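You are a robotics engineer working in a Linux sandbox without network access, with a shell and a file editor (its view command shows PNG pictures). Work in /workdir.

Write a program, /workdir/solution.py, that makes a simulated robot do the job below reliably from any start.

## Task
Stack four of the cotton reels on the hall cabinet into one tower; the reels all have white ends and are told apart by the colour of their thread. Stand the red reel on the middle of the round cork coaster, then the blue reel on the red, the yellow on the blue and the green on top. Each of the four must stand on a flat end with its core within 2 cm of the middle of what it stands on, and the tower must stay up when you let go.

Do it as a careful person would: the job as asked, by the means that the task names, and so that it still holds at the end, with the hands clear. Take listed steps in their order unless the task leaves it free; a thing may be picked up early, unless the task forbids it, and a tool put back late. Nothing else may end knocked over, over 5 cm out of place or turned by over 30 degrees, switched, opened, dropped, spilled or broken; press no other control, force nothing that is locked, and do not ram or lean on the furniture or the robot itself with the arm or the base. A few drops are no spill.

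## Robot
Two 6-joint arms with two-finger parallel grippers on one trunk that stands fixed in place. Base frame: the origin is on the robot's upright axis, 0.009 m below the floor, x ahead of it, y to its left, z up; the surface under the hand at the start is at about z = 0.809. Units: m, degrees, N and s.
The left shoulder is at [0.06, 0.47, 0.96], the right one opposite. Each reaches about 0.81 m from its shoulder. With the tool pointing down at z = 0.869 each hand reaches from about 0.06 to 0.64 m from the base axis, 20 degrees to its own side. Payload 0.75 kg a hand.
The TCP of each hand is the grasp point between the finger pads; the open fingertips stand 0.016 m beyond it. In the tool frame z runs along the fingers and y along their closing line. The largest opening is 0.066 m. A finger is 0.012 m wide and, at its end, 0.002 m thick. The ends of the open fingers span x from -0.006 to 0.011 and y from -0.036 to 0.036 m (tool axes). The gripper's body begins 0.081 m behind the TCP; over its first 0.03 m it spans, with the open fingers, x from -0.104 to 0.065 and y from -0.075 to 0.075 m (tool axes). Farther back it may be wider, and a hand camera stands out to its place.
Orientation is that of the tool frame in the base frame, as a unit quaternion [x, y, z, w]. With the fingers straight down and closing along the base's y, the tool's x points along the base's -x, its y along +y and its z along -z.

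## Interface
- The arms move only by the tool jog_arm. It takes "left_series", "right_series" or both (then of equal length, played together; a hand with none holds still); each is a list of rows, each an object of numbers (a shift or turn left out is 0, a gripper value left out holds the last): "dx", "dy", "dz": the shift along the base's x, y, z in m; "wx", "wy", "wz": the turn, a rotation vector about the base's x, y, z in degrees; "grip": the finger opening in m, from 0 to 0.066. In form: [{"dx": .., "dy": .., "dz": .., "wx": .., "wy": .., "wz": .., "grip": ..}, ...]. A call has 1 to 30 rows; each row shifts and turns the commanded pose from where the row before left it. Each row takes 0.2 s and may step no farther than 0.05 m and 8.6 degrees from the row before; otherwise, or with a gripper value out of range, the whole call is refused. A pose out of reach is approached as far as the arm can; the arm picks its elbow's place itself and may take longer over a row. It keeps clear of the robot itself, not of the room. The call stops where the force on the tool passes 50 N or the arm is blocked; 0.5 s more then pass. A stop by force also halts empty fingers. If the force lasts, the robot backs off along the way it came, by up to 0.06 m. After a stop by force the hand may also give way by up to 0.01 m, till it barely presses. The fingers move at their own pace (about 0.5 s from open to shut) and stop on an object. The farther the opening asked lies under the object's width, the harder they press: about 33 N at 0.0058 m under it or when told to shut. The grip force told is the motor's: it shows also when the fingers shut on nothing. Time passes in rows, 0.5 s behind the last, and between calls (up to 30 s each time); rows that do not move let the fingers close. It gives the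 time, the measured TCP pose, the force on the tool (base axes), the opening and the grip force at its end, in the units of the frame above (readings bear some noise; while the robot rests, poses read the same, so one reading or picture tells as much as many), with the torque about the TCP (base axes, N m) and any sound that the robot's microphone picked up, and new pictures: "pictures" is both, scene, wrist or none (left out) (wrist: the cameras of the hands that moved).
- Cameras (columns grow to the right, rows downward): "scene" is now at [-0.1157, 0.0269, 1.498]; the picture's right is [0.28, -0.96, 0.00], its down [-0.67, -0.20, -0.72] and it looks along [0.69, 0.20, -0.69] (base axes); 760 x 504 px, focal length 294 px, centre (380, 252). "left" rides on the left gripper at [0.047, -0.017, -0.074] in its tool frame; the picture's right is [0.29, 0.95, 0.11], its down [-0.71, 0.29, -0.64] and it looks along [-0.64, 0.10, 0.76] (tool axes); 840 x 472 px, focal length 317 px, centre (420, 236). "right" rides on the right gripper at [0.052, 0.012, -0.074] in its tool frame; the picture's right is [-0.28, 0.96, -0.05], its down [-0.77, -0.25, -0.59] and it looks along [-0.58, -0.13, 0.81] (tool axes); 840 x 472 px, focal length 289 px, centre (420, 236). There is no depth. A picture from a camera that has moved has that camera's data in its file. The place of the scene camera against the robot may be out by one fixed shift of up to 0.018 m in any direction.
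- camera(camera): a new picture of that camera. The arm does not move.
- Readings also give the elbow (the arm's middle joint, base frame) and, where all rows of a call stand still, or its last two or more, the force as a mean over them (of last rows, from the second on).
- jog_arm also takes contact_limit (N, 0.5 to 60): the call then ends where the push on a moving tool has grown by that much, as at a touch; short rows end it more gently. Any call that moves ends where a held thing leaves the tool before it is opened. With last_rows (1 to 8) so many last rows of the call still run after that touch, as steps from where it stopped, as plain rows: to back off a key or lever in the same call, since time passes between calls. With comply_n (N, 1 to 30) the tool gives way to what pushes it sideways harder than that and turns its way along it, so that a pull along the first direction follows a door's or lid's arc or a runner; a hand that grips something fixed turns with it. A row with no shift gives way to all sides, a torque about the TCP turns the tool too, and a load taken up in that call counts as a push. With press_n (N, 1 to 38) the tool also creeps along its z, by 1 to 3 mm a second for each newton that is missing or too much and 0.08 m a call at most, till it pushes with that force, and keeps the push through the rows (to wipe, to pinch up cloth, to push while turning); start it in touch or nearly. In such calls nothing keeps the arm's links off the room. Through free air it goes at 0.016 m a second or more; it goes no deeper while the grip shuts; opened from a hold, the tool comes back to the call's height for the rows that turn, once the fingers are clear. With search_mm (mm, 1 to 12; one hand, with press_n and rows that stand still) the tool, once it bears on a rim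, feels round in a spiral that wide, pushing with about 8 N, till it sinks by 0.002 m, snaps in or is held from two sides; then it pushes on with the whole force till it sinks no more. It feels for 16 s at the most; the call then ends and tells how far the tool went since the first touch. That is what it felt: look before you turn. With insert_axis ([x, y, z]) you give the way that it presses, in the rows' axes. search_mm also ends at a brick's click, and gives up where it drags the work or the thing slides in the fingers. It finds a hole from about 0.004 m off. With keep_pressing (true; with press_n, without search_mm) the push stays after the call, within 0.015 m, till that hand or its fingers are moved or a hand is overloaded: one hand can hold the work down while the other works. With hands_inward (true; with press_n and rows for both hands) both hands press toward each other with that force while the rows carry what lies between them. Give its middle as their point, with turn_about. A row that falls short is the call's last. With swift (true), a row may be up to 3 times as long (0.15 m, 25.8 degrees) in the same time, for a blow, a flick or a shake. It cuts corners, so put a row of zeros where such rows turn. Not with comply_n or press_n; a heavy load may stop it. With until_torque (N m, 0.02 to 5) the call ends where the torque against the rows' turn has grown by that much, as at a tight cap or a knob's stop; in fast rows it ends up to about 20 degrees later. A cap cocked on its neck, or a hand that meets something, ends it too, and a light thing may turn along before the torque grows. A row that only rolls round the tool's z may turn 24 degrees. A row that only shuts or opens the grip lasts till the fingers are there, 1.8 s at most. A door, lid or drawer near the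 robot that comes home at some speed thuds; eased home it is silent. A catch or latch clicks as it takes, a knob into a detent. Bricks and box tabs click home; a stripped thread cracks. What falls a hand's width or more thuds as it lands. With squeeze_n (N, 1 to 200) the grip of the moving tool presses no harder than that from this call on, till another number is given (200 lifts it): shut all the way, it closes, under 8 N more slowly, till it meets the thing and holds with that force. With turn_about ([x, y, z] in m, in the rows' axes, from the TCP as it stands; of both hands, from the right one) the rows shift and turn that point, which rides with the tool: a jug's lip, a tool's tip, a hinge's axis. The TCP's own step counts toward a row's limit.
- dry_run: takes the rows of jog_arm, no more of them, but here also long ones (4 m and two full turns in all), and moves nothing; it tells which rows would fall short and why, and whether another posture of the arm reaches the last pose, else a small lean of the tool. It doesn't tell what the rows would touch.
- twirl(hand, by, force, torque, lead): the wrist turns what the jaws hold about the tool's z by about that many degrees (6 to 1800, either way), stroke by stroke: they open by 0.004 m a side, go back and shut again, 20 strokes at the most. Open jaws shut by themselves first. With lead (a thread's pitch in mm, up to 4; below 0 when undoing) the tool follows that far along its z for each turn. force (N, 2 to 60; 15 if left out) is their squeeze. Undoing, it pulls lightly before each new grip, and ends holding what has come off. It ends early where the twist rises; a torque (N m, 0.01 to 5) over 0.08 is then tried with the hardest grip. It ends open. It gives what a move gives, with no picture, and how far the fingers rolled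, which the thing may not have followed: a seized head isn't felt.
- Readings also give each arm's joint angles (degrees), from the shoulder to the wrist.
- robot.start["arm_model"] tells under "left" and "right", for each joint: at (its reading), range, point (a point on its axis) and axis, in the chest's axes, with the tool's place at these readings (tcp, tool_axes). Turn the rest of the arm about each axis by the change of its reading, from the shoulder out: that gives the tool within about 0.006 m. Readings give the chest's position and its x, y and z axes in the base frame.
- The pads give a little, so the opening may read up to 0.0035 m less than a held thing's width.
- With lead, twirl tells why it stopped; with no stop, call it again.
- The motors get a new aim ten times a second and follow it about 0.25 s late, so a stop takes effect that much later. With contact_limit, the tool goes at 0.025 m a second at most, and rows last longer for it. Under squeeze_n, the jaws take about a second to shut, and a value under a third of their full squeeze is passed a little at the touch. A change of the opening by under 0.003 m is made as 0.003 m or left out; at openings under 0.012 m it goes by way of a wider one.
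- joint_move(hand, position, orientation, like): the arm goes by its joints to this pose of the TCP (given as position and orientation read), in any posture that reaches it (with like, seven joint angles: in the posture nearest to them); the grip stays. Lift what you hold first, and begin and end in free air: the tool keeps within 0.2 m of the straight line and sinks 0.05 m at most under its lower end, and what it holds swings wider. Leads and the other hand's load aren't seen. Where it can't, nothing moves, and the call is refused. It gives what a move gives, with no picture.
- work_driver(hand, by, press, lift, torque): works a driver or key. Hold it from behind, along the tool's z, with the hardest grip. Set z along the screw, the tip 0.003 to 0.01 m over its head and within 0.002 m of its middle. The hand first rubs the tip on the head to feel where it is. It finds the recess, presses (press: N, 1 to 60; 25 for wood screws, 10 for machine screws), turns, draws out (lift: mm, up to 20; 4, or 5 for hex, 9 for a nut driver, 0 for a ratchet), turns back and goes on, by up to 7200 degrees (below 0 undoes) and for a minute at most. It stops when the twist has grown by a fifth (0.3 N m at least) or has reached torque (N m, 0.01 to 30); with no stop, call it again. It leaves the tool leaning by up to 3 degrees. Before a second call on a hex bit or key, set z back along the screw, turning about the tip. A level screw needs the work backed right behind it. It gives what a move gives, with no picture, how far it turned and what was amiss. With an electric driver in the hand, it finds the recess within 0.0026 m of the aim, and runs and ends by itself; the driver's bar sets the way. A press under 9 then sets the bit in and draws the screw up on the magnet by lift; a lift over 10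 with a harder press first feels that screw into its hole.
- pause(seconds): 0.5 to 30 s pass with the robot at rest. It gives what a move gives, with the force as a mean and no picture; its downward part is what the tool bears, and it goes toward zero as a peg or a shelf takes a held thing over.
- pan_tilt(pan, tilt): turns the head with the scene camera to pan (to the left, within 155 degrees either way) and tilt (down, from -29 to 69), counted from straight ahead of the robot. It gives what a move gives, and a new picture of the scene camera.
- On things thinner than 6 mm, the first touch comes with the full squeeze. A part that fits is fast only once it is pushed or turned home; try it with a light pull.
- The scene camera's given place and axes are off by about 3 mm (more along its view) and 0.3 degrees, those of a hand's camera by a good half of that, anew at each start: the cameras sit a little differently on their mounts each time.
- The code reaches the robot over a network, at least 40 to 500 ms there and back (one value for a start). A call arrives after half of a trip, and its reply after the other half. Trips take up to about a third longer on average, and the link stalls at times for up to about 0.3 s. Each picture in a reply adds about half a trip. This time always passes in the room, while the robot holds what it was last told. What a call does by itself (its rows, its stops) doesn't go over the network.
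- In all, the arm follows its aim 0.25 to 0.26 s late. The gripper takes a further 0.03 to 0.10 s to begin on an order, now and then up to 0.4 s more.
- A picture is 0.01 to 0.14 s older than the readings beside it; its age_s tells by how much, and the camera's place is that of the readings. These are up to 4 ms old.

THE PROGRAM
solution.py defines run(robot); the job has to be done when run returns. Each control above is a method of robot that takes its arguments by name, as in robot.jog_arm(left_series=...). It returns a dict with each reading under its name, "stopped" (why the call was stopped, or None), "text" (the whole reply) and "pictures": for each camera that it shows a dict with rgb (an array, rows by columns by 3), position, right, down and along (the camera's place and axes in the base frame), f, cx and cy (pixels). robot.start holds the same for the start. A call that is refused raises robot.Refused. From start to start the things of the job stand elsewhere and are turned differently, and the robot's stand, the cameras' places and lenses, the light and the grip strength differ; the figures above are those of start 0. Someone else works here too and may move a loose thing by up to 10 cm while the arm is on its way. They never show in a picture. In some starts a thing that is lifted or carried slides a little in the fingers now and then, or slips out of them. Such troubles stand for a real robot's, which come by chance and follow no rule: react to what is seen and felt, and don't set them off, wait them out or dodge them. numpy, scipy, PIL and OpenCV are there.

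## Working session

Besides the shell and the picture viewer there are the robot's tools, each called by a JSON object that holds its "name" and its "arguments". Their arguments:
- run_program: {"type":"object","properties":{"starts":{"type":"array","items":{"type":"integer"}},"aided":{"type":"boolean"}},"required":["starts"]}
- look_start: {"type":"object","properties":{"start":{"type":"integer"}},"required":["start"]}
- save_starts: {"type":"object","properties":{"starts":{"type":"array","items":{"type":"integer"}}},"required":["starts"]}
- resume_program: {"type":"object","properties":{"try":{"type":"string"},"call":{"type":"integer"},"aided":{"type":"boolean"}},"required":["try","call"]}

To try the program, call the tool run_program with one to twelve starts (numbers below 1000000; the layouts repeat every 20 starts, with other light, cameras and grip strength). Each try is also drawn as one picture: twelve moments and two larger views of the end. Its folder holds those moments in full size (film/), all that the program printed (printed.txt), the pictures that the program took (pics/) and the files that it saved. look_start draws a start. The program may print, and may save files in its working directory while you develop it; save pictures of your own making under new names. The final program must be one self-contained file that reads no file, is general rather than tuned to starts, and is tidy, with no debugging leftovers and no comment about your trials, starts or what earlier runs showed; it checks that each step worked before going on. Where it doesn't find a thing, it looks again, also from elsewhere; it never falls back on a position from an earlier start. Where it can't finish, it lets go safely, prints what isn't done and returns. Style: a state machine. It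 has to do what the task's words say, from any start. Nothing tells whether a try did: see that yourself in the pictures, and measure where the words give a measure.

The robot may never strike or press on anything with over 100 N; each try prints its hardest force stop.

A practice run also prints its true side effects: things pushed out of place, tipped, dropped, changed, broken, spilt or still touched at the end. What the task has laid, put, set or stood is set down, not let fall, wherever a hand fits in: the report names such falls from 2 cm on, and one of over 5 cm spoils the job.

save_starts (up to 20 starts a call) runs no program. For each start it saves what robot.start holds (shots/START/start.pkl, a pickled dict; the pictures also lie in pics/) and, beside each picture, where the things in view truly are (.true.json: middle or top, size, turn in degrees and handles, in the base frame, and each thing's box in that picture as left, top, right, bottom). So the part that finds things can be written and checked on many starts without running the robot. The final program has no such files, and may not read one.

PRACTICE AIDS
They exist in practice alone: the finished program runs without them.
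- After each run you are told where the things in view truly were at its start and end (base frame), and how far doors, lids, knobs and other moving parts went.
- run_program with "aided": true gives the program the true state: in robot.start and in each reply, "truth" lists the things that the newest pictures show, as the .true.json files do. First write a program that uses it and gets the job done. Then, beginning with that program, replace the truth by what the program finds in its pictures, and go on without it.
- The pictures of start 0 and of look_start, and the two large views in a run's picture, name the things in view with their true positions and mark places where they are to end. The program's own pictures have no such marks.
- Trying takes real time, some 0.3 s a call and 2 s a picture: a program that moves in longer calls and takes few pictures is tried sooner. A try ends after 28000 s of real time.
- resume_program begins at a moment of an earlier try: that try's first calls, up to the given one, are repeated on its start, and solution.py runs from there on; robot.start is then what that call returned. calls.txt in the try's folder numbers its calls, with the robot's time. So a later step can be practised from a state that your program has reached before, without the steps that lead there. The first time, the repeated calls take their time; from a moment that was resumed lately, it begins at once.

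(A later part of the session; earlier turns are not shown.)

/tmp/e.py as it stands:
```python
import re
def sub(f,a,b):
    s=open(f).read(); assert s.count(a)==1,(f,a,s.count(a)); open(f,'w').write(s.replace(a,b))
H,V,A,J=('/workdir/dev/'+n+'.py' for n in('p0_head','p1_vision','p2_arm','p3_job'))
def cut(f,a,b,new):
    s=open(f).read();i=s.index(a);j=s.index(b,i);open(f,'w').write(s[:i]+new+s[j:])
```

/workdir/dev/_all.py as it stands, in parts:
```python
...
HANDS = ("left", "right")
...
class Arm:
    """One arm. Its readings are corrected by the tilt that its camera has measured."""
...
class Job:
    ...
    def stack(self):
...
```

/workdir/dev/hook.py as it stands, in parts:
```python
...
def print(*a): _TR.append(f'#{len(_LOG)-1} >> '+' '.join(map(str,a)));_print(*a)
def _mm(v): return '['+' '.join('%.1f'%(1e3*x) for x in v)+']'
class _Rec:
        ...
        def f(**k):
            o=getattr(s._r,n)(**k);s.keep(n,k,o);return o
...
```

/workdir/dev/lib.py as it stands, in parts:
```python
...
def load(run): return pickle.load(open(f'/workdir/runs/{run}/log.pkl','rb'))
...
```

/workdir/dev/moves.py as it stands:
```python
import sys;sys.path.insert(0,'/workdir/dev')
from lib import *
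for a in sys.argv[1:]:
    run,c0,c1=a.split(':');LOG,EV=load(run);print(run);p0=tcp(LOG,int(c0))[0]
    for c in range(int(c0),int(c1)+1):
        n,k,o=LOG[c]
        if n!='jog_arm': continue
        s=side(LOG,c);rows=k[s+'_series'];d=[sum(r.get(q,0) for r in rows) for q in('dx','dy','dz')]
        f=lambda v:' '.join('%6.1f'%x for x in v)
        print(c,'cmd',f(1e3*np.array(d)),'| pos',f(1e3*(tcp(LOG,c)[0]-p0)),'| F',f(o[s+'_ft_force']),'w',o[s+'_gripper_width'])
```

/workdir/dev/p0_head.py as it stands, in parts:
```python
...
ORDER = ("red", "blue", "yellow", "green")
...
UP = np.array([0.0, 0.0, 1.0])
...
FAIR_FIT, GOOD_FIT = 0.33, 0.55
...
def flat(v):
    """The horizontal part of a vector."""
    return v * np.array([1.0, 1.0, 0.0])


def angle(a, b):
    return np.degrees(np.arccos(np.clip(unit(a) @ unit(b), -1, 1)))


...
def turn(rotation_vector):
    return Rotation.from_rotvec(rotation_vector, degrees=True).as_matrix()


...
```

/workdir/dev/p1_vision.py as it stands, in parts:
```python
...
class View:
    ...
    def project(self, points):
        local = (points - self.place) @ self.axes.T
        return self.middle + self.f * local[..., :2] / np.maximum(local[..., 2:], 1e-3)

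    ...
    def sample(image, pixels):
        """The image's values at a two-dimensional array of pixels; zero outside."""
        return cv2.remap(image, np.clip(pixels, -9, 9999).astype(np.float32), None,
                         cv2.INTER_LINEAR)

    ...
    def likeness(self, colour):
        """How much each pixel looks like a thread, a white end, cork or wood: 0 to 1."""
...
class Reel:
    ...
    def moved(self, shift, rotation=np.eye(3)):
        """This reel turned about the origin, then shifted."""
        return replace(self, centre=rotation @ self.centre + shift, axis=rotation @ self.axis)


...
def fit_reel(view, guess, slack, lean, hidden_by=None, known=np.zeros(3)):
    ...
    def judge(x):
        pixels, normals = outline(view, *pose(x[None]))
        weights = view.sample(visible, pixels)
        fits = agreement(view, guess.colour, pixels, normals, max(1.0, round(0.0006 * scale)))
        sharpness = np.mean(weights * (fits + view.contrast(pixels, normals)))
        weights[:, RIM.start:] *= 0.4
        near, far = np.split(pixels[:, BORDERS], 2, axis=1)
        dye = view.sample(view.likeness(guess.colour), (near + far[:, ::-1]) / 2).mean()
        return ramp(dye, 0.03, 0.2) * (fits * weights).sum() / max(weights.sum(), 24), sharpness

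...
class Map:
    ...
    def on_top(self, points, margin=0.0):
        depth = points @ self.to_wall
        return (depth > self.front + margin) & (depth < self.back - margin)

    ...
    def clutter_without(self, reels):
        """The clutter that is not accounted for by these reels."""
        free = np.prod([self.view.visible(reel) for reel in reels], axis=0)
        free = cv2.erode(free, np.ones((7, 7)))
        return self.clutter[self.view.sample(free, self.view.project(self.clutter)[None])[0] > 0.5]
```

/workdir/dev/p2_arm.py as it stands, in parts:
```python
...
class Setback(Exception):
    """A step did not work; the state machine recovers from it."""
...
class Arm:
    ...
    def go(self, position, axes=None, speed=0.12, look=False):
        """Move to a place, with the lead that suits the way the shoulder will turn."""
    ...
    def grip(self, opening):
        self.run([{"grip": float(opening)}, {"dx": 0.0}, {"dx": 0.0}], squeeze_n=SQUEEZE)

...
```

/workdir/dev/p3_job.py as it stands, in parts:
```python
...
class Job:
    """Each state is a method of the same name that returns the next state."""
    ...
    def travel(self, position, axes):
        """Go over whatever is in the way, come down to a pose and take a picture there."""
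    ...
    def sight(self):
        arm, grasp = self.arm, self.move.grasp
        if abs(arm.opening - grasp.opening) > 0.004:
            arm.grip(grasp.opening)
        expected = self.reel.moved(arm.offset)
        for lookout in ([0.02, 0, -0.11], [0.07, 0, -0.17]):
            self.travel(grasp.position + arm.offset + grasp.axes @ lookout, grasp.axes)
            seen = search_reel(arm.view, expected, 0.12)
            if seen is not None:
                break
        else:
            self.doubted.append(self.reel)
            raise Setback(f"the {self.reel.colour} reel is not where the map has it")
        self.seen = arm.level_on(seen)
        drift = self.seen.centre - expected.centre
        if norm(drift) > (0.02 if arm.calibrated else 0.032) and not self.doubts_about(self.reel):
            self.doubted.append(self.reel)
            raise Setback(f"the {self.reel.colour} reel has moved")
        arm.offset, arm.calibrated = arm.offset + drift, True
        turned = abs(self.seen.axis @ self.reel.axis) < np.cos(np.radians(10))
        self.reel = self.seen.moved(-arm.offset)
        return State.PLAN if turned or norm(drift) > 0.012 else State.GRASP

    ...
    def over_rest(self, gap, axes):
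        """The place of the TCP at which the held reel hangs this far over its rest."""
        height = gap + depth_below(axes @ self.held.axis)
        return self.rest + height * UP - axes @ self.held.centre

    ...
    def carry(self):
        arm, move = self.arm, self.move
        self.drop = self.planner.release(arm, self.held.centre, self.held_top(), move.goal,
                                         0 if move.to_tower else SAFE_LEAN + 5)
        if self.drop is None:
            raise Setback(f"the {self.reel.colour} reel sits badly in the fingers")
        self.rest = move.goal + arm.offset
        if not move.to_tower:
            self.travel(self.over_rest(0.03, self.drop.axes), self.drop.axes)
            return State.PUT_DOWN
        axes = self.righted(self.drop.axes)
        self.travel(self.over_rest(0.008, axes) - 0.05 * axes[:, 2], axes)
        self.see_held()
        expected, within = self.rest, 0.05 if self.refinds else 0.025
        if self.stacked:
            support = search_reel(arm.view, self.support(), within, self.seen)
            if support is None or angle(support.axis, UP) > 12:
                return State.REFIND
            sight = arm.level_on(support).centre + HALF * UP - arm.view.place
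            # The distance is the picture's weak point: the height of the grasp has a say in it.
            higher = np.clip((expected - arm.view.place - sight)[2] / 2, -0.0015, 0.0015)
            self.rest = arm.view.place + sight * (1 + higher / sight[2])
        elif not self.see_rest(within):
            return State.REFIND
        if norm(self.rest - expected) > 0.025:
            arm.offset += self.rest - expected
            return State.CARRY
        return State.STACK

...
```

```bash
cd /workdir && grep -h "carry: STACK" runs/01[01]*/trace.txt | awk '{print $5}' | sort -n | uniq -c | tr '\n' ' '; cat > /tmp/b.py <<'E'
import sys,json,types;sys.path.insert(0,'/workdir/dev')
from lib import *
O=[]
for i in sorted(map(int,os.listdir('shots'))):
    s=pickle.load(open(f'shots/{i}/start.pkl','rb'))
    for cam in HANDS:
        a=Arm(types.SimpleNamespace(start=s),cam)
        xs=np.arange(0,.12,.001);f=lambda z:xs[(a.view.project(a.position+np.stack([xs,0*xs,0*xs+z],1)@a.axes.T)[:,1]>4)].max()
        O.append((i,cam,f(.082),f(.027),a.view.f,*a.camera))
O.sort(key=lambda o:o[2]);print()
for o in O[:14]+O[78:80]+O[-2:]: print(o[:2],np.array(o[2:]))
E
python /tmp/b.py
```

```text
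      1 21       1 22       1 24       2 25      21 26      10 27       1 29       7 30      15 31       3 32       5 35       7 36       3 37       1 40       2 41       1 42       1 45 
(314, 'left') [  0.037    0.042  313.8      0.0463  -0.0146  -0.0757]
(3, 'right') [  0.038    0.042  310.4      0.0468   0.0135  -0.0748]
(319, 'left') [  0.038    0.042  313.4      0.044   -0.0163  -0.0742]
(346, 'left') [  0.038    0.041  292.5      0.0436  -0.0156  -0.0714]
(0, 'left') [  0.039    0.043  316.6      0.0455  -0.0168  -0.074 ]
(2, 'left') [  0.04     0.044  303.8      0.0486  -0.0082  -0.0758]
(15, 'right') [  0.041    0.045  319.2      0.0522   0.0112  -0.0714]
(7, 'left') [  0.042    0.044  315.8      0.045   -0.0118  -0.0738]
(304, 'left') [  0.042    0.045  316.6      0.0492  -0.0105  -0.0743]
(337, 'left') [  0.042    0.043  285.4      0.0417  -0.0156  -0.071 ]
(8, 'right') [  0.043    0.047  307.8      0.0507   0.02    -0.0727]
(305, 'left') [  0.043    0.046  287.2      0.0472  -0.0164  -0.0755]
(348, 'left') [  0.043    0.046  302.3      0.0493  -0.0131  -0.075 ]
(18, 'left') [  0.044    0.047  313.       0.0482  -0.0109  -0.0718]
(300, 'right') [  0.059    0.056  306.       0.047    0.0136  -0.0734]
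(311, 'right') [  0.059    0.055  306.4      0.0457   0.0134  -0.0698]
(313, 'right') [  0.081    0.072  271.4      0.0549   0.0134  -0.0739]
(333, 'left') [  0.081    0.072  263.2      0.0518  -0.0147  -0.0754]
```

```bash
cd /workdir && cat > /tmp/ed.py <<'E'
from e import *
sub(V,'''        dye = view.sample(view.likeness(guess.colour), (near + far[:, ::-1]) / 2).mean()
''','''        dye = view.sample(view.likeness(guess.colour), 0.7 * near + 0.3 * far[:, ::-1]).mean()
''')
sub(J,'''        self.travel(self.over_rest(0.008, axes) - 0.05 * axes[:, 2], axes)
''','''        gap = np.interp(angle(axes[:, 2], -UP), (28, 50), (0.006, -0.004))  # keeps the rest in view
        self.travel(self.over_rest(gap, axes) - 0.055 * axes[:, 2], axes)
''')
sub(J,'''            if seen is not None:
                break
        else:
            self.doubted''','''            if seen is not None and seen.score > 1.2 * FAIR_FIT:
                break
        else:
            self.doubted''')
E
cd /tmp && python ed.py && cd /workdir && cat > dev/trouble.py <<'E'


# ======== staged mishaps (practice only)
_rng=np.random.default_rng(0);_done=set();_run0=run
def _once(k):
    if k in _done or k not in STAGED: return False
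    _done.add(k);_TR.append(f'#{len(_LOG)-1} ***** staged {k}');return True
def _shift(a=.03,b=.1):
    d=turn(UP*_rng.uniform(0,360))[:,0]*_rng.uniform(a,b);_TR.append(f'shift {_mm(d)}');return d
def _pre(name,f):
    g=getattr(Job,name)
    def h(s,*a,**k): f(s);return g(s,*a,**k)
    setattr(Job,name,h)
def _stale(s):
    c=s.reel.colour
    if _once('stale '+c):
        while True:
            d=_shift()
            if s.map.on_top(s.reel.centre+d,.04): break
        s.map.clutter=s.map.clutter_without([s.reel]);s.reel=s.reel.moved(d)
    if _once('goal '+c):
        while True:
            d=_shift()
            if s.map.on_top(s.map.coaster+d,.07): break
        s.map.coaster=s.map.coaster+d;s.map.tower=[t.moved(d) for t in s.map.tower]
def _late(s):
    if _once('late '+s.reel.colour): s.seen=s.seen.moved(_shift(.015,.06))
def _drop(s):
    a=s.arm;c=s.reel.colour
    if _once('lay '+c):
        a.go(a.position-.022*UP,turn(UP*_rng.uniform(-50,50))@turn(a.axes[:,1]*55)@a.axes)
    elif _once('drop '+c):
        a.go(a.position+.01*UP+flat(s.move.goal-s.reel.centre)*_rng.uniform(0,.5))
    else: return
    a.grip(.04);a.grip(0.0);raise Setback('staged slip')
def _hide():
    g=Job.draw_map
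    def h(s,*a):
        g(s,*a)
        for c in ORDER:
            if 'hide '+c in STAGED: s.loose.pop(c,None)
        if 'hide coaster' in STAGED and not s.stacked: s.map.coaster=None
    Job.draw_map=h
_pre('plan',_stale);_pre('grasp',_late);_pre('carry',_drop);_hide()
def run(robot):
    global _rng
    _rng=np.random.default_rng(int(1e4*abs(robot.start['left_position'][0]))+int(robot.start['pictures']['scene']['f']));_run0(robot)
E
cat > dev/build.sh <<'E'
#!/bin/bash
# build.sh [dev ["staged mishaps"]]  -> solution.py from the parts; "dev" appends the recorder
cd /workdir; cat dev/p0_head.py dev/p1_vision.py dev/p2_arm.py dev/p3_job.py > solution.py
[ "$1" = dev ] && cat dev/hook.py >> solution.py
[ -n "$2" ] && { echo "STAGED='$2'.split(',')" >> solution.py; cat dev/trouble.py >> solution.py; }
python -c "import solution"
E
dev/build.sh dev "stale red,goal red,lay blue,late yellow,drop yellow,drop green"
```

```text
(no output)
```

{"name": "run_program", "arguments": {"starts": [340,326,334,314,356,323], "aided": true}}

```text
start 340: the program ran to its end; ended at 42 s after 51 calls; force stops 0; side effects: none; picture: runs/015_start340/film.png
truly, at the start (base frame, m): cotton reel middle [0.319, -0.101, 0.824], turned -83.0 degrees; coaster middle [0.417, 0.073, 0.812], turned 86.0 degrees; cotton reel middle [0.373, -0.043, 0.824], turned 151.0 degrees; cotton reel middle [0.293, 0.155, 0.824], turned -167.0 degrees; cotton reel middle [0.52, 0.189, 0.824], turned -76.0 degrees; key bowl middle [0.403, -0.278, 0.824], turned 83.0 degrees; cotton reel middle [0.352, 0.298, 0.824], turned 86.0 degrees; meter key middle [0.411, 0.405, 0.818], turned 66.0 degrees; glue stick middle [0.554, 0.382, 0.857], turned 92.0 degrees; top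 hall cabinet drawer middle [0.361, 0.077, 0.644], slid to 0.0 (shut 0.0, open 0.208); room thermostat dial middle [0.531, -0.384, 1.339], turned to 60.0 degrees (shut 0.0, open 240.0)
truly, at the end (base frame, m): cotton reel middle [0.319, -0.101, 0.824], turned -83.0 degrees; coaster middle [0.417, 0.073, 0.812], turned 86.0 degrees; cotton reel middle [0.373, -0.043, 0.824], turned 151.0 degrees; cotton reel middle [0.293, 0.155, 0.824], turned -167.0 degrees; cotton reel middle [0.52, 0.189, 0.824], turned -76.0 degrees; cotton reel middle [0.352, 0.298, 0.824], turned 86.0 degrees; meter key middle [0.411, 0.405, 0.818], turned 66.0 degrees; key bowl middle [0.403, -0.278, 0.824], turned 83.0 degrees; glue stick middle [0.554, 0.382, 0.857], turned 92.0 degrees; room thermostat dial middle [0.531, -0.384, 1.339], turned to 60.0 degrees (shut 0.0, open 240.0)
truly, parts that move: top hall cabinet drawer slides from 0 (shut) to 208 (open) mm: 0 at the start, 0 to 0 on the way, 0 at the end; room thermostat dial turns from 0 (shut) to 240 (open) degrees: 60 at the start, 60 to 60 on the way, 60 at the end
SIGHT: the red reel has moved
RECOVER: 0.0661 is not a number from 0 to 0.066
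RECOVER: 0.0661 is not a number from 0 to 0.066
RECOVER: 0.0661 is not a number from 0 to 0.066
RECOVER: 0.0661 is not a number from 0 to 0.066
RECOVER: 0.0661 is not a number from 0 to 0.066
RECOVER: 0.0661 is not a number from 0 to 0.066
RECOVER: 0.0661 is not a number from 0 to 0.066
RECOVER: 0.0661 is not a number from 0 to 0.066
RECOVER: 0.0661 is not a number from 0 to 0.066
RECOVER: 0.0661 is not a number from 0 to 0.066
RECOVER: 0.0661 is not a number from 0 to 0.066
RECOVER: 0.0661 is not a number from 0 to 0.066
RECOVER: 0.0661 is not a number from 0 to 0.066
RECOVER: 0.0661 is not a number from 0 to 0.066
RECOVER: 0.0661 is not a number from 0 to 0.066
RECOVER: 0.0661 is not a number from 0 to 0.066
RECOVER: 0.0661 is not a number from 0 to 0.066
RECOVER: 0.0661 is not a number from 0 to 0.066
RECOVER: 0.0661 is not a number from 0 to 0.066
RECOVER: 0.0661 is not a number from 0 to 0.066
RECOVER: 0.0661 is not a number from 0 to 0.066
RECOVER: 0.0661 is not a number from 0 to 0.066
Not done: not stacked are red, blue, yellow, green.

start 326: the program ran to its end; ended at 940 s after 345 calls; force stops 1, the hardest at 50 N; side effects: cotton reel was dropped, not set down; picture: runs/015_start326/film.png
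truly, at the start (base frame, m): cotton reel middle [0.368, -0.173, 0.818], turned -137.0 degrees; coaster middle [0.411, 0.0, 0.806], turned -88.0 degrees; cotton reel middle [0.433, -0.12, 0.818], turned -135.0 degrees; cotton reel middle [0.252, 0.059, 0.818], turned 129.0 degrees; cotton reel middle [0.447, 0.164, 0.818], turned -153.0 degrees; key bowl middle [0.363, -0.294, 0.818], turned 86.0 degrees; cotton reel middle [0.307, 0.225, 0.818], turned 89.0 degrees; meter key middle [0.328, 0.373, 0.812], turned 142.0 degrees; top hall cabinet drawer middle [0.327, 0.005, 0.638], slid to 0.0 (shut 0.0, open 0.208)
truly, at the end (base frame, m): cotton reel middle [0.418, 0.002, 0.824], turned -172.0 degrees; coaster middle [0.413, 0.002, 0.806], turned -88.0 degrees; cotton reel middle [0.419, 0.0, 0.854], turned -153.0 degrees; cotton reel middle [0.417, -0.001, 0.884], turned 114.0 degrees; cotton reel middle [0.538, 0.187, 0.818], turned -2.0 degrees; key bowl middle [0.363, -0.294, 0.818], turned 86.0 degrees; meter key middle [0.328, 0.373, 0.812], turned 142.0 degrees; cotton reel middle [0.307, 0.225, 0.818], turned 89.0 degrees; room thermostat dial middle [0.519, -0.447, 1.333], turned to 60.0 degrees (shut 0.0, open 240.0)
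truly, parts that move: top hall cabinet drawer slides from 0 (shut) to 208 (open) mm: 0 at the start, 0 to 0 on the way, 0 at the end; room thermostat dial turns from 0 (shut) to 240 (open) degrees: 60 at the start, 60 to 60 on the way, 60 at the end; right hall cabinet door turns from 0 (shut) to 108 (open) degrees: 0 at the start, 0 to 0 on the way, 0 at the end; middle hall cabinet drawer slides from 0 (shut) to 208 (open) mm: 0 at the start, 0 to 0 on the way, 0 at the end
SIGHT: the red reel has moved
The red reel stands, 6 mm from the middle.
CARRY: staged slip
GRASP: the right arm was stopped: stopped in row 3 (right hand): the force on the tool passed its limit at 50 N (the readings are from after the stop); the commanded pose is now the measured one
The blue reel stands, 3 mm from the middle.
GRASP: the yellow reel has moved
CARRY: staged slip
The yellow reel stands, 1 mm from the middle.
CARRY: staged slip
PLAN: no clear way to move the green reel
PLAN: no clear way to move the green reel
PLAN: no clear way to move the green reel
PLAN: no clear way to move the green reel
PLAN: no clear way to move the green reel
PLAN: no clear way to move the green reel
PLAN: no clear way to move the green reel
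PLAN: no clear way to move the green reel
Could not find: green
Not done: not stacked are green.

start 334: the program ran to its end; ended at 561 s after 247 calls; force stops 0; side effects: none; picture: runs/015_start334/film.png
truly, at the start (base frame, m): cotton reel middle [0.304, -0.115, 0.823], turned -106.0 degrees; coaster middle [0.521, 0.024, 0.81], turned 159.0 degrees; cotton reel middle [0.511, -0.07, 0.823], turned -165.0 degrees; cotton reel middle [0.299, 0.074, 0.823], turned -70.0 degrees; cotton reel middle [0.403, 0.128, 0.823], turned -60.0 degrees; cotton reel middle [0.362, 0.251, 0.823], turned 88.0 degrees; key bowl middle [0.425, -0.341, 0.822], turned 52.0 degrees; meter key middle [0.401, 0.385, 0.816], turned 162.0 degrees; top hall cabinet drawer middle [0.378, 0.03, 0.643], slid to 0.0 (shut 0.0, open 0.208)
truly, at the end (base frame, m): cotton reel middle [0.523, 0.028, 0.828], turned -83.0 degrees; coaster middle [0.521, 0.024, 0.81], turned 159.0 degrees; cotton reel middle [0.519, 0.026, 0.858], turned 24.0 degrees; cotton reel middle [0.522, 0.025, 0.888], turned -74.0 degrees; cotton reel middle [0.525, 0.022, 0.918], turned 65.0 degrees; cotton reel middle [0.362, 0.251, 0.823], turned 88.0 degrees; meter key middle [0.401, 0.385, 0.816], turned 162.0 degrees; key bowl middle [0.425, -0.341, 0.822], turned 52.0 degrees; room thermostat dial middle [0.562, -0.426, 1.338], turned to 60.0 degrees (shut 0.0, open 240.0)
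truly, parts that move: top hall cabinet drawer slides from 0 (shut) to 208 (open) mm: 0 at the start, 0 to 0 on the way, 0 at the end; room thermostat dial turns from 0 (shut) to 240 (open) degrees: 60 at the start, 60 to 60 on the way, 60 at the end; right hall cabinet door turns from 0 (shut) to 108 (open) degrees: 0 at the start, 0 to 0 on the way, 0 at the end; middle hall cabinet drawer slides from 0 (shut) to 208 (open) mm: 0 at the start, 0 to 0 on the way, 0 at the end
SIGHT: the red reel has moved
The red reel stands, 3 mm from the middle.
CARRY: staged slip
SIGHT: the blue reel has moved
The blue reel stands, 3 mm from the middle.
GRASP: the yellow reel has moved
CARRY: staged slip
The yellow reel stands, 4 mm from the middle.
CARRY: staged slip
The green reel stands, 5 mm from the middle.
Done: the tower stands on the coaster, red, blue, yellow, green.

start 314: the program ran to its end; ended at 872 s after 394 calls; force stops 0; side effects: cotton reel on the floor; cotton reel was dropped, not set down; picture: runs/015_start314/film.png
truly, at the start (base frame, m): cotton reel middle [0.304, -0.115, 0.823], turned -106.0 degrees; coaster middle [0.521, 0.024, 0.81], turned 159.0 degrees; cotton reel middle [0.511, -0.07, 0.823], turned -165.0 degrees; cotton reel middle [0.299, 0.074, 0.823], turned -70.0 degrees; cotton reel middle [0.403, 0.128, 0.823], turned -60.0 degrees; cotton reel middle [0.362, 0.251, 0.823], turned 88.0 degrees; key bowl middle [0.425, -0.341, 0.822], turned 52.0 degrees; meter key middle [0.401, 0.385, 0.816], turned 162.0 degrees; top hall cabinet drawer middle [0.378, 0.03, 0.643], slid to 0.0 (shut 0.0, open 0.208); room thermostat dial middle [0.562, -0.426, 1.338], turned to 60.0 degrees (shut 0.0, open 240.0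)
truly, at the end (base frame, m): cotton reel middle [0.521, 0.026, 0.828], turned -81.0 degrees; coaster middle [0.523, 0.023, 0.81], turned 159.0 degrees; cotton reel middle [0.522, 0.026, 0.859], turned 122.0 degrees; cotton reel middle [0.321, 0.821, 0.023], turned 82.0 degrees; cotton reel middle [0.403, 0.128, 0.823], turned -60.0 degrees; cotton reel middle [0.362, 0.251, 0.823], turned 88.0 degrees; meter key middle [0.401, 0.385, 0.816], turned 162.0 degrees; key bowl middle [0.425, -0.341, 0.822], turned 52.0 degrees; room thermostat dial middle [0.562, -0.426, 1.338], turned to 60.0 degrees (shut 0.0, open 240.0)
truly, parts that move: top hall cabinet drawer slides from 0 (shut) to 208 (open) mm: 0 at the start, 0 to 0 on the way, 0 at the end; room thermostat dial turns from 0 (shut) to 240 (open) degrees: 60 at the start, 60 to 60 on the way, 60 at the end; right hall cabinet door turns from 0 (shut) to 108 (open) degrees: 0 at the start, 0 to 0 on the way, 0 at the end
SIGHT: the red reel has moved
The red reel stands, 2 mm from the middle.
CARRY: staged slip
SIGHT: the blue reel has moved
The blue reel stands, 1 mm from the middle.
GRASP: the yellow reel has moved
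CARRY: staged slip
SIGHT: the yellow reel is not where the map has it
SIGHT: the yellow reel is not where the map has it
Could not find: yellow
Not done: not stacked are yellow, green.

start 356: the program ran to its end; ended at 51 s after 51 calls; force stops 0; side effects: none; picture: runs/015_start356/film.png
truly, at the start (base frame, m): cotton reel middle [0.379, -0.123, 0.81], turned 44.0 degrees; coaster middle [0.493, 0.04, 0.798], turned 89.0 degrees; cotton reel middle [0.535, -0.046, 0.81], turned 136.0 degrees; cotton reel middle [0.364, 0.061, 0.81], turned -72.0 degrees; cotton reel middle [0.454, 0.192, 0.81], turned 128.0 degrees; cotton reel middle [0.421, 0.262, 0.81], turned 89.0 degrees; meter key middle [0.408, 0.339, 0.804], turned 110.0 degrees; key bowl middle [0.471, -0.21, 0.81], turned 34.0 degrees
truly, at the end (base frame, m): cotton reel middle [0.379, -0.123, 0.81], turned 44.0 degrees; coaster middle [0.493, 0.04, 0.798], turned 89.0 degrees; cotton reel middle [0.535, -0.046, 0.81], turned 136.0 degrees; cotton reel middle [0.364, 0.061, 0.81], turned -72.0 degrees; cotton reel middle [0.454, 0.192, 0.81], turned 128.0 degrees; cotton reel middle [0.421, 0.262, 0.81], turned 89.0 degrees; meter key middle [0.408, 0.339, 0.804], turned 110.0 degrees; key bowl middle [0.471, -0.21, 0.81], turned 34.0 degrees; room thermostat dial middle [0.625, -0.413, 1.325], turned to 60.0 degrees (shut 0.0, open 240.0)
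truly, parts that move: room thermostat dial turns from 0 (shut) to 240 (open) degrees: 60 at the start, 60 to 60 on the way, 60 at the end; top hall cabinet drawer slides from 0 (shut) to 208 (open) mm: 0 at the start, 0 to 0 on the way, 0 at the end
SIGHT: the red reel has moved
RECOVER: 0.0661 is not a number from 0 to 0.066
RECOVER: 0.0661 is not a number from 0 to 0.066
RECOVER: 0.0661 is not a number from 0 to 0.066
RECOVER: 0.0661 is not a number from 0 to 0.066
RECOVER: 0.0661 is not a number from 0 to 0.066
RECOVER: 0.0661 is not a number from 0 to 0.066
RECOVER: 0.0661 is not a number from 0 to 0.066
RECOVER: 0.0661 is not a number from 0 to 0.066
RECOVER: 0.0661 is not a number from 0 to 0.066
RECOVER: 0.0661 is not a number from 0 to 0.066
RECOVER: 0.0661 is not a number from 0 to 0.066
RECOVER: 0.0661 is not a number from 0 to 0.066
RECOVER: 0.0661 is not a number from 0 to 0.066
RECOVER: 0.0661 is not a number from 0 to 0.066
RECOVER: 0.0661 is not a number from 0 to 0.066
RECOVER: 0.0661 is not a number from 0 to 0.066
RECOVER: 0.0661 is not a number from 0 to 0.066
RECOVER: 0.0661 is not a number from 0 to 0.066
RECOVER: 0.0661 is not a number from 0 to 0.066
RECOVER: 0.0661 is not a number from 0 to 0.066
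RECOVER: 0.0661 is not a number from 0 to 0.066
RECOVER: 0.0661 is not a number from 0 to 0.066
Not done: not stacked are red, blue, yellow, green.

start 323: the program ran to its end; ended at 449 s after 209 calls; force stops 0; side effects: none; picture: runs/015_start323/film.png
truly, at the start (base frame, m): cotton reel middle [0.366, -0.099, 0.806], turned -74.0 degrees; coaster middle [0.48, 0.088, 0.794], turned 121.0 degrees; cotton reel middle [0.37, 0.042, 0.806], turned 63.0 degrees; cotton reel middle [0.327, 0.209, 0.806], turned -85.0 degrees; cotton reel middle [0.456, 0.229, 0.806], turned -1.0 degrees; jar lid middle [0.461, 0.531, 0.882], turned 53.0 degrees; cotton reel middle [0.318, 0.297, 0.806], turned 93.0 degrees; preserve jar middle [0.461, 0.531, 0.833], turned 53.0 degrees; meter key middle [0.27, 0.443, 0.8], turned 73.0 degrees; key bowl middle [0.433, -0.272, 0.806], turned 104.0 degrees; top hall cabinet drawer middle [0.351, 0.078, 0.627], slid to 0.0 (shut 0.0, open 0.208)
truly, at the end (base frame, m): cotton reel middle [0.483, 0.087, 0.812], turned -53.0 degrees; coaster middle [0.48, 0.088, 0.794], turned 121.0 degrees; cotton reel middle [0.485, 0.088, 0.842], turned 113.0 degrees; cotton reel middle [0.486, 0.089, 0.872], turned -77.0 degrees; cotton reel middle [0.483, 0.091, 0.902], turned 64.0 degrees; cotton reel middle [0.318, 0.297, 0.806], turned 93.0 degrees; jar lid middle [0.461, 0.531, 0.882], turned 53.0 degrees; key bowl middle [0.433, -0.272, 0.806], turned 104.0 degrees; meter key middle [0.27, 0.443, 0.8], turned 73.0 degrees; preserve jar middle [0.461, 0.531, 0.833], turned 53.0 degrees; room thermostat dial middle [0.568, -0.363, 1.321], turned to 60.0 degrees (shut 0.0, open 240.0)
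truly, parts that move: top hall cabinet drawer slides from 0 (shut) to 208 (open) mm: 0 at the start, 0 to 0 on the way, 0 at the end; room thermostat dial turns from 0 (shut) to 240 (open) degrees: 60 at the start, 60 to 60 on the way, 60 at the end; right hall cabinet door turns from 0 (shut) to 108 (open) degrees: 0 at the start, 0 to 0 on the way, 0 at the end
SIGHT: the red reel has moved
The red reel stands, 5 mm from the middle.
CARRY: staged slip
The blue reel stands, 2 mm from the middle.
GRASP: the yellow reel has moved
CARRY: staged slip
The yellow reel stands, 1 mm from the middle.
CARRY: staged slip
The green reel stands, 2 mm from the middle.
Done: the tower stands on the coaster, red, blue, yellow, green.
```

```bash
cd /workdir && awk '/staged lay blue/,/The blue reel stands/' runs/015_start326/trace.txt | grep -v "see_rest" | cut -c1-190 | head -50; echo; awk '/staged drop green/,0' runs/015_start326/trace.txt | cut -c1-190 | head -8; echo; awk '/staged goal red/,/stack:/' runs/015_start326/trace.txt | grep -v "see_" | cut -c1-150
```

```text
#46 ***** staged lay blue
#49 >> CARRY: staged slip
#50 recover: WITHDRAW
#54 draw_map: coaster [401.2 -7.3 806.0] tower [0.69] blue [429.5 -114.1 815.0] s0.67 lean 90.0; yellow [242.9 50.4 815.0] s0.72 lean 0.0; green [436.2 156.7 815.0] s0.67 lean 0.0
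#54 plan: SIGHT blue right pitch -22 swivel -134 open 0.066 cost 7.8 tower False stand True
#57 sight: GRASP blue [442.4 -108.7 816.0] s0.65 lean 84.9 offset [12.9 5.4 1.0] tilt 2.9 err [3.4 -1.7 -2.0] tilt 90
#58 see_standing: tool [13.7 1.8 43.4] s0.49 lean 82.3 lead 24 err [4.0 0.0 0.3] tilt 90
#59 see_standing: tool [16.1 5.6 13.3] s0.67 lean 85.5 lead 27 err [3.5 -0.1 0.4] tilt 90
#60 see_standing: tool [15.3 4.0 10.6] s0.71 lean 88.5 lead 15 err [3.7 -0.0 -1.1] tilt 90
#61 >> GRASP: the right arm was stopped: stopped in row 3 (right hand): the force on the tool passed its limit at 50 N (the readings are from after the stop); the commanded pose is now the m
#63 recover: WITHDRAW
#67 draw_map: coaster [400.9 -7.3 806.0] tower [0.69] blue [429.5 -114.1 815.0] s0.68 lean 90.0; yellow [243.0 50.4 815.0] s0.73 lean 0.0; green [436.5 156.6 815.0] s0.68 lean 0.0
#67 plan: SIGHT blue right pitch -22 swivel -134 open 0.066 cost 7.8 tower False stand True
#69 sight: GRASP blue [441.5 -110.6 816.1] s0.73 lean 94.8 offset [12.0 3.5 1.1] tilt 2.9 err [2.5 -3.6 -1.9] tilt 90
#70 see_standing: tool [-1.1 -2.7 70.4] s0.67 lean 94.9 lead -8 err [3.4 -2.4 -1.1] tilt 90
#71 see_standing: tool [3.2 0.7 36.3] s0.60 lean 86.4 lead -8 err [3.0 -0.7 0.7] tilt 90
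#72 see_standing: tool [2.9 3.8 18.4] s0.77 lean 89.5 lead -3 err [2.5 -1.1 -0.5] tilt 90
#73 see_standing: tool [-1.2 -1.6 12.9] s0.80 lean 92.3 lead -4 err [1.8 -1.2 -1.1] tilt 90
#74 grasp: LIFT
#75 see_held: tool [-1.5 -0.0 12.9] s0.64 lean 91.4 w 0.0255 lead 19 err [1.4 -0.9 -0.9] tilt 90
#78 carry: PUT_DOWN pitch 50 swivel -46 open 0.066 cost 5.5 rest-goal [0.0 0.0 0.0]
#78 see_held: tool [-1.7 -0.0 12.7] s0.55 lean 164.7 w 0.0255 lead -6 err [3.6 -4.0 -1.2] tilt 162
#87 touch_down: lead -13.0
#90 release: WITHDRAW
#94 draw_map: coaster [401.2 -7.3 806.0] tower [0.68] blue [353.1 -119.4 815.0] s0.65 lean 0.0; yellow [242.9 50.1 815.0] s0.71 lean 0.0; green [436.5 156.2 815.0] s0.66 lean 0.0
#94 plan: SIGHT blue left pitch 30 swivel 0 open 0.066 cost 0.1 tower True stand True
#96 sight: GRASP blue [360.4 -119.7 811.6] s0.59 lean 0.0 offset [7.4 -0.4 -3.4] tilt 3.5
#97 see_standing: tool [-0.6 -1.5 55.3] s0.67 lean 0.0 lead 8
#98 see_standing: tool [2.0 0.3 27.9] s0.78 lean 0.7 lead 7
#99 see_standing: tool [-0.1 -0.1 12.0] s0.79 lean 0.9 lead 8
#100 see_standing: tool [5.6 0.4 9.3] s0.81 lean 0.8 lead 8
#101 grasp: LIFT
#102 see_held: tool [7.3 0.5 9.2] s0.69 lean 2.6 w 0.0255 lead 30 err [-2.0 -8.2 -2.7] tilt 178
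#105 see_held: tool [6.4 0.7 8.6] s0.66 lean 3.6 w 0.0255 lead -12 err [-1.2 -8.4 -1.4] tilt 175
#105 carry: STACK pitch 30 swivel 0 open 0.066 cost 0.3 rest-goal [0.0 -0.4 0.4]
#106 see_held: tool [6.2 1.0 8.5] s0.66 lean 0.6 w 0.0255 lead -6 err [-0.5 -8.1 -1.9] tilt 179
#107 see_held: tool [6.4 0.9 8.6] s0.65 lean 1.2 w 0.0255 lead -4 err [0.1 -8.9 -2.4] tilt 179
#108 see_held: tool [6.2 0.8 8.5] s0.65 lean 1.0 w 0.0255 lead -5 err [0.1 -8.9 -1.8] tilt 179
#109 see_held: tool [6.5 0.7 8.7] s0.64 lean 1.1 w 0.0255 lead -6 err [-0.1 -8.0 -2.1] tilt 179
#114 touch_down: lead -8.8
#115 see_held: tool [6.1 0.8 8.5] s0.64 lean 0.7 w 0.0255 lead -9 err [0.3 -8.9 -1.8] tilt 179
#115 stack: RELEASE
#118 release: CHECK
#119 >> The blue reel stands, 3 mm from the middle.

#185 ***** staged drop green
#188 >> CARRY: staged slip
#189 recover: WITHDRAW
#193 draw_map: coaster [402.7 -5.6 806.0] tower [0.68, 0.54, 0.78] green [528.1 180.2 815.0] s0.59 lean 0.0
#193 >> PLAN: no clear way to move the green reel
#194 recover: WITHDRAW
#197 draw_map: coaster [402.7 -5.8 806.0] tower [0.67, 0.53, 0.77] green [528.1 180.2 815.0] s0.60 lean 0.0
#197 >> PLAN: no clear way to move the green reel

#3 ***** staged goal red
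shift [47.3 -48.1 0.0]
#3 plan: SIGHT red right pitch 20 swivel 30 open 0.066 cost 1.7 tower True stand True
#5 >> SIGHT: the red reel has moved
#7 recover: WITHDRAW
#11 draw_map: coaster [400.5 -7.5 806.0] tower [] red [358.8 -181.2 815.0] s0.79 lean 0.0; blue [423.5 -127.1 815.0] s0.71 lean 0.0; yellow [243.0 50.
#11 plan: SIGHT red right pitch 20 swivel 45 open 0.066 cost 4.0 tower True stand True
#13 sight: PLAN red [373.9 -170.8 815.9] s0.77 lean 0.0 offset [15.0 10.4 0.9] tilt 2.5 err [5.9 2.2 -2.1] tilt 0
#13 plan: SIGHT red right pitch 20 swivel 45 open 0.066 cost 4.0 tower True stand True
#14 sight: GRASP red [374.1 -171.0 816.5] s0.78 lean 0.0 offset [15.3 10.2 1.5] tilt 3.0 err [6.1 2.0 -1.5] tilt 0
#19 grasp: LIFT
#23 carry: STACK pitch 21 swivel -0 open 0.066 cost 0.2 rest-goal [-3.4 -2.5 0.0]
#29 touch_down: lead -4.0
#30 stack: RELEASE
```

```bash
cd /workdir && awk '/staged lay blue/,/release: WITHDRAW/' runs/015_start334/trace.txt | cut -c1-170 | head -40;  awk '/staged drop yellow/,0' runs/015_start314/trace.txt | cut -c1-200 | head -24
```

```text
#49 ***** staged lay blue
#52 >> CARRY: staged slip
#53 recover: WITHDRAW
#57 draw_map: coaster [531.8 33.5 806.0] tower [0.76] blue [484.6 -103.0 815.0] s0.68 lean 90.0; yellow [305.9 84.7 815.0] s0.75 lean 0.0; green [413.6 138.5 815.0] s0.52
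#57 plan: SIGHT blue right pitch -30 swivel -161 open 0.066 cost 10.8 tower False stand True
#60 >> SIGHT: the blue reel has moved
#62 recover: WITHDRAW
#66 draw_map: coaster [532.0 33.5 806.0] tower [0.77] blue [483.1 -102.8 815.0] s0.69 lean 90.0; yellow [306.0 84.5 815.0] s0.75 lean 0.0; green [413.4 138.8 815.0] s0.51
#66 plan: SIGHT blue right pitch -30 swivel -161 open 0.066 cost 10.7 tower False stand True
#68 sight: PLAN blue [466.2 -104.4 816.4] s0.65 lean 92.8 offset [-16.9 -1.6 1.4] tilt 4.0 err [-4.8 5.6 -6.6] tilt 90
#68 plan: SIGHT blue right pitch -30 swivel -158 open 0.066 cost 10.8 tower False stand True
#70 sight: GRASP blue [463.9 -104.5 815.5] s0.61 lean 93.0 offset [-19.1 -1.6 0.5] tilt 4.0 err [-7.1 5.5 -7.5] tilt 90
#71 see_standing: tool [4.9 -5.6 67.8] s0.59 lean 92.3 lead -0 err [-8.3 9.3 -5.2] tilt 90
#72 see_standing: tool [9.2 2.0 38.1] s0.68 lean 88.7 lead 5 err [-7.6 11.6 -6.0] tilt 90
#73 see_standing: tool [3.6 0.8 12.5] s0.67 lean 97.3 lead 5 err [-7.8 9.7 -1.5] tilt 90
#74 see_standing: tool [-0.8 -0.5 12.1] s0.64 lean 99.8 lead 5 err [-7.9 9.1 -0.6] tilt 90
#75 grasp: LIFT
#76 see_held: tool [-1.6 0.8 11.7] s0.51 lean 100.3 w 0.0257 lead 26 err [-6.3 7.2 0.4] tilt 90
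#78 carry: PUT_DOWN pitch 50 swivel -30 open 0.066 cost 3.2 rest-goal [0.0 0.0 0.0]
#78 see_held: tool [-1.3 0.5 15.2] s0.45 lean 167.9 w 0.0257 lead -0 err [-12.0 26.0 3.4] tilt 7
#86 touch_down: lead -2.9
#89 release: WITHDRAW
#332 ***** staged drop yellow
#335 >> CARRY: staged slip
#336 recover: WITHDRAW
#340 draw_map: coaster [512.7 27.1 806.0] tower [0.73, 0.75] green [395.7 131.6 815.0] s0.76 lean 0.0
#340 search: SURVEY
#343 draw_map: coaster [514.1 25.6 806.0] tower [0.71, 0.75] green [396.3 131.4 815.0] s0.74 lean 0.0
#343 search: SURVEY
#346 draw_map: coaster [513.3 27.9 806.0] tower [0.75, 0.72] yellow [372.7 360.1 815.0] s0.37 lean 0.0; green [395.9 133.9 815.0] s0.76 lean 0.0
#346 plan: SIGHT yellow left pitch 30 swivel 90 open 0.066 cost 3.9 tower True stand True
#352 >> SIGHT: the yellow reel is not where the map has it
#354 recover: WITHDRAW
#359 draw_map: coaster [513.3 26.6 806.0] tower [0.73, 0.74] green [395.7 132.7 815.0] s0.74 lean 0.0
#359 search: SURVEY
#362 draw_map: coaster [513.9 25.9 806.0] tower [0.74, 0.77] green [396.1 130.4 815.0] s0.76 lean 0.0
#362 search: SURVEY
#365 draw_map: coaster [513.6 27.7 806.0] tower [0.73, 0.73] yellow [373.4 363.2 815.0] s0.37 lean 0.0; green [396.1 133.9 815.0] s0.75 lean 0.0
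#365 plan: SIGHT yellow left pitch 30 swivel 75 open 0.066 cost 4.0 tower True stand True
#370 >> SIGHT: the yellow reel is not where the map has it
#372 recover: WITHDRAW
#376 draw_map: coaster [513.7 26.1 806.0] tower [0.72, 0.73] green [396.0 132.5 815.0] s0.76 lean 0.0
#376 search: SURVEY
#379 draw_map: coaster [513.5 25.2 806.0] tower [0.74, 0.78] green [397.3 130.9 815.0] s0.73 lean 0.0
#379 search: SURVEY
#382 draw_map: coaster [513.5 27.5 806.0] tower [0.75, 0.74] green [395.5 133.1 815.0] s0.74 lean 0.0
```

```bash
cd /workdir && awk '/staged lay blue/,/The blue reel stands/' runs/015_start314/trace.txt | grep -v "see_rest\|see_standing\|grasp:\|sight:" | sed 's/coaster.*tower \[[0-9.]*\]//; s/; yellow.*//' | cut -c1-150 | head -70; python dev/moves.py 015_start326:56:62 015_start326:78:90 015_start334:78:89
```

```text
#48 ***** staged lay blue
#51 >> CARRY: staged slip
#52 recover: WITHDRAW
#56 draw_map:  blue [465.6 -104.8 815.0] s0.77 lean 90.0
#56 plan: SIGHT blue right pitch -30 swivel -162 open 0.066 cost 11.1 tower False stand True
#59 plan: SIGHT blue right pitch 28 swivel 12 open 0.066 cost 0.1 tower False stand False
#67 see_held: tool [1.6 1.1 12.3] s0.51 lean 90.0 w 0.0281 lead 23 err [-11.1 7.7 3.7] tilt 90
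#70 carry: PUT_DOWN pitch 28 swivel 0 open 0.066 cost 0.0 rest-goal [0.0 0.0 0.0]
#70 see_held: tool [1.8 1.0 12.3] s0.58 lean 89.2 w 0.0281 lead -3 err [-13.1 10.4 6.0] tilt 90
#77 touch_down: lead -6.0
#80 release: WITHDRAW
#84 draw_map:  blue [392.7 -33.8 815.0] s0.83 lean 90.0
#84 plan: SIGHT blue right pitch 28 swivel -8 open 0.066 cost 0.0 tower False stand False
#92 see_held: tool [0.5 2.0 12.2] s0.58 lean 89.2 w 0.0281 lead 25 err [-11.6 11.0 6.2] tilt 90
#95 carry: PUT_DOWN pitch 28 swivel 0 open 0.066 cost 0.0 rest-goal [0.0 0.0 0.0]
#95 see_held: tool [0.8 1.8 12.3] s0.56 lean 88.8 w 0.0281 lead -2 err [-13.0 10.4 5.5] tilt 90
#104 touch_down: lead -6.2
#107 release: WITHDRAW
#111 draw_map:  blue [383.8 -13.5 815.0] s0.62 lean 90.0
#111 plan: SIGHT blue left pitch -30 swivel 116 open 0.066 cost 5.4 tower False stand True
#113 >> SIGHT: the blue reel has moved
#115 recover: WITHDRAW
#119 draw_map:  blue [382.3 -15.0 815.0] s0.60 lean 90.0
#119 plan: SIGHT blue right pitch 28 swivel -10 open 0.066 cost 0.0 tower False stand False
#127 see_held: tool [1.9 1.1 11.2] s0.62 lean 91.0 w 0.0281 lead 25 err [-11.8 10.0 5.4] tilt 90
#128 carry: PUT_DOWN pitch 27 swivel 0 open 0.066 cost 0.0 rest-goal [0.0 0.0 0.0]
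#128 see_held: tool [1.7 0.9 11.0] s0.62 lean 90.5 w 0.0281 lead -0 err [-11.9 10.2 5.7] tilt 90
#136 touch_down: lead -3.6
#139 release: WITHDRAW
#143 draw_map:  blue [381.7 -15.6 815.0] s0.66 lean 90.0
#143 plan: SIGHT blue right pitch 28 swivel -10 open 0.066 cost 0.0 tower False stand False
#151 see_held: tool [-0.9 0.6 11.9] s0.63 lean 90.9 w 0.0285 lead 25 err [-11.9 10.8 5.7] tilt 90
#152 carry: PUT_DOWN pitch 27 swivel 0 open 0.066 cost 0.0 rest-goal [0.0 0.0 0.0]
#152 see_held: tool [-1.2 0.7 11.8] s0.62 lean 90.3 w 0.0285 lead 0 err [-12.8 11.2 5.4] tilt 90
#161 touch_down: lead -5.9
#164 release: WITHDRAW
#168 draw_map:  blue [382.5 -12.9 815.0] s0.70 lean 90.0
#168 plan: SIGHT blue right pitch 28 swivel -10 open 0.066 cost 0.0 tower False stand False
#176 see_held: tool [1.4 1.4 11.1] s0.61 lean 91.3 w 0.0281 lead 28 err [-11.6 11.5 6.4] tilt 89
#177 carry: PUT_DOWN pitch 27 swivel 0 open 0.066 cost 0.0 rest-goal [0.0 0.0 0.0]
#177 see_held: tool [1.6 1.5 11.2] s0.59 lean 89.4 w 0.0281 lead 21 err [-12.0 10.7 5.2] tilt 91
#186 touch_down: lead -4.7
#189 release: WITHDRAW
#193 draw_map:  blue [380.2 -15.6 815.0] s0.71 lean 90.0
#193 plan: SIGHT blue right pitch 28 swivel -10 open 0.066 cost 0.0 tower False stand False
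#201 see_held: tool [-0.7 1.3 12.5] s0.59 lean 90.9 w 0.0285 lead 25 err [-10.8 11.7 5.6] tilt 90
#202 carry: PUT_DOWN pitch 27 swivel 0 open 0.066 cost 0.0 rest-goal [0.0 0.0 0.0]
#202 see_held: tool [-0.8 1.1 12.5] s0.59 lean 90.5 w 0.0285 lead 0 err [-12.2 10.8 5.3] tilt 90
#210 touch_down: lead -4.5
#213 release: WITHDRAW
#217 draw_map:  blue [381.8 -14.7 815.0] s0.62 lean 90.0
#217 plan: SIGHT blue right pitch 28 swivel -10 open 0.066 cost 0.0 tower False stand False
#225 see_held: tool [-1.2 1.5 11.4] s0.59 lean 91.1 w 0.0285 lead 26 err [-10.9 11.2 5.5] tilt 89
#226 carry: PUT_DOWN pitch 27 swivel 0 open 0.066 cost 0.0 rest-goal [0.0 0.0 0.0]
#226 see_held: tool [-1.1 1.2 11.4] s0.58 lean 90.7 w 0.0285 lead 0 err [-11.9 11.1 4.7] tilt 90
#235 touch_down: lead -5.2
#238 release: WITHDRAW
#242 draw_map:  blue [380.3 -14.2 815.0] s0.62 lean 90.0
#242 plan: SIGHT blue right pitch 28 swivel -10 open 0.066 cost 0.0 tower False stand False
#250 see_held: tool [3.1 2.9 9.4] s0.50 lean 88.3 w 0.0266 lead 26 err [-11.9 10.5 6.2] tilt 90
#251 carry: PUT_DOWN pitch 27 swivel 0 open 0.066 cost 0.0 rest-goal [0.0 0.0 0.0]
#251 see_held: tool [3.0 2.7 9.3] s0.48 lean 87.8 w 0.0266 lead -0 err [-12.3 10.2 6.2] tilt 91
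#259 touch_down: lead -4.1
#262 release: WITHDRAW
#266 draw_map:  blue [382.2 -10.9 815.0] s0.72 lean 90.0
#266 plan: SIGHT blue left pitch -30 swivel 116 open 0.066 cost 5.4 tower False stand True
#268 plan: SIGHT blue left pitch -30 swivel 108 open 0.066 cost 4.8 tower False stand True
#275 see_held: tool [1.4 -0.1 11.3] s0.66 lean 84.0 w 0.0266 lead 26 err [-0.7 -2.8 -9.4] tilt 90
#278 carry: PUT_DOWN pitch 50 swivel 30 open 0.066 cost 3.1 rest-goal [0.0 -0.0 0.0]
#278 see_held: tool [1.3 -0.1 11.2] s0.46 lean 3.9 w 0.0266 lead -6 err [-13.0 -15.2 1.0] tilt 176
015_start326
56 cmd  148.6  209.4 -109.4 | pos    0.0    0.0    0.0 | F  -12.1   -9.0    1.1 w 0.0658
57 cmd   -5.5    0.1  -12.0 | pos   -4.3    0.5  -11.4 | F  -15.3   -9.8   -1.0 w 0.0658
58 cmd   -3.9   -0.0  -60.1 | pos   -6.5    1.2  -68.7 | F    2.6   -0.1    6.0 w 0.0658
59 cmd   -2.0   10.5  -25.5 | pos  -11.0    9.8  -97.3 | F   -8.9   -6.9    4.5 w 0.0658
60 cmd    0.9    6.7  -15.7 | pos   -9.4   11.6 -100.3 | F  -28.2  -26.7   21.7 w 0.0633
61 cmd    5.1   12.7    5.7 | pos   -7.9   13.1  -99.3 | F    6.6    5.4    2.2 w 0.065
62 cmd    0.0    0.0    0.0 | pos   -7.9   13.0  -99.3 | F    5.2    4.4    3.9 w 0.065
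015_start326
78 cmd   -5.4   -1.9  -55.6 | pos    0.0    0.0    0.0 | F    1.3    3.6    3.6 w 0.0255
79 cmd    1.4   -1.5  -24.5 | pos    1.3    0.0  -22.3 | F   -0.1    2.1    5.3 w 0.0255
80 cmd    0.0    0.0   -5.3 | pos    1.6   -0.5  -27.5 | F    0.4    2.4    6.2 w 0.0255
81 cmd    0.0    0.0   -2.0 | pos    1.6   -0.6  -29.4 | F   -0.8    1.5    5.6 w 0.0255
82 cmd    0.0    0.0   -2.0 | pos    1.4   -0.7  -31.3 | F   -1.4    1.0    6.1 w 0.0255
83 cmd    0.0    0.0   -2.0 | pos    1.4   -0.7  -33.5 | F   -1.1    1.2    5.0 w 0.0255
84 cmd    0.0    0.0   -2.0 | pos    1.8   -1.0  -35.3 | F   -0.2    2.1    5.5 w 0.0255
85 cmd    0.0    0.0   -2.0 | pos    1.7   -1.1  -36.6 | F   -0.5    1.2    6.4 w 0.0255
86 cmd    0.0    0.0   -2.0 | pos    2.0   -0.6  -36.7 | F   -1.2   -1.5    8.7 w 0.0255
87 cmd    0.0    0.0   -2.0 | pos    2.3   -0.3  -36.7 | F   -1.2   -1.1   12.4 w 0.0255
88 cmd    3.9    4.6   21.0 | pos    3.3    0.1  -35.7 | F    4.5    9.7   -6.9 w 0.0255
89 cmd    0.0    0.0    0.0 | pos    3.3    0.1  -35.7 | F    3.2    9.3   -7.5 w 0.0375
90 cmd    0.0    0.0    0.0 | pos    3.3    0.1  -35.7 | F    3.0    8.4   -8.1 w 0.0655
015_start334
78 cmd   -6.4   -4.6  -37.5 | pos    0.0    0.0    0.0 | F    2.4    1.9    4.5 w 0.0257
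79 cmd   -1.2   -1.7  -13.2 | pos   -1.4   -1.3  -14.2 | F    3.0    2.4    5.1 w 0.0257
80 cmd    0.0    0.0   -2.0 | pos   -1.7   -2.0  -15.6 | F    2.4    3.1    4.3 w 0.0257
81 cmd    0.0    0.0   -2.0 | pos   -1.9   -2.1  -18.0 | F    2.6    2.8    4.0 w 0.0257
82 cmd    0.0    0.0   -2.0 | pos   -1.9   -2.2  -19.7 | F    2.4    3.6    5.8 w 0.0257
83 cmd    0.0    0.0   -2.0 | pos   -2.0   -2.4  -22.4 | F    0.5    1.9    4.9 w 0.0257
84 cmd    0.0    0.0   -2.0 | pos   -2.2   -2.2  -24.3 | F    0.6    0.7    5.2 w 0.0257
85 cmd    0.0    0.0   -2.0 | pos   -1.9   -2.0  -24.4 | F   -1.0    0.3    7.3 w 0.0257
86 cmd    0.0    0.0   -2.0 | pos   -1.3   -1.8  -24.7 | F   -2.8   -2.8    9.6 w 0.0257
87 cmd    1.9    2.0   10.9 | pos   -0.7   -1.5  -24.0 | F    4.4    6.4   -0.7 w 0.0257
88 cmd    0.0    0.0    0.0 | pos   -0.3   -1.8  -23.5 | F    3.8    4.3    1.1 w 0.0375
89 cmd    0.0    0.0    0.0 | pos   -0.6   -2.5  -23.9 | F    2.1    4.2   -1.2 w 0.0657
```

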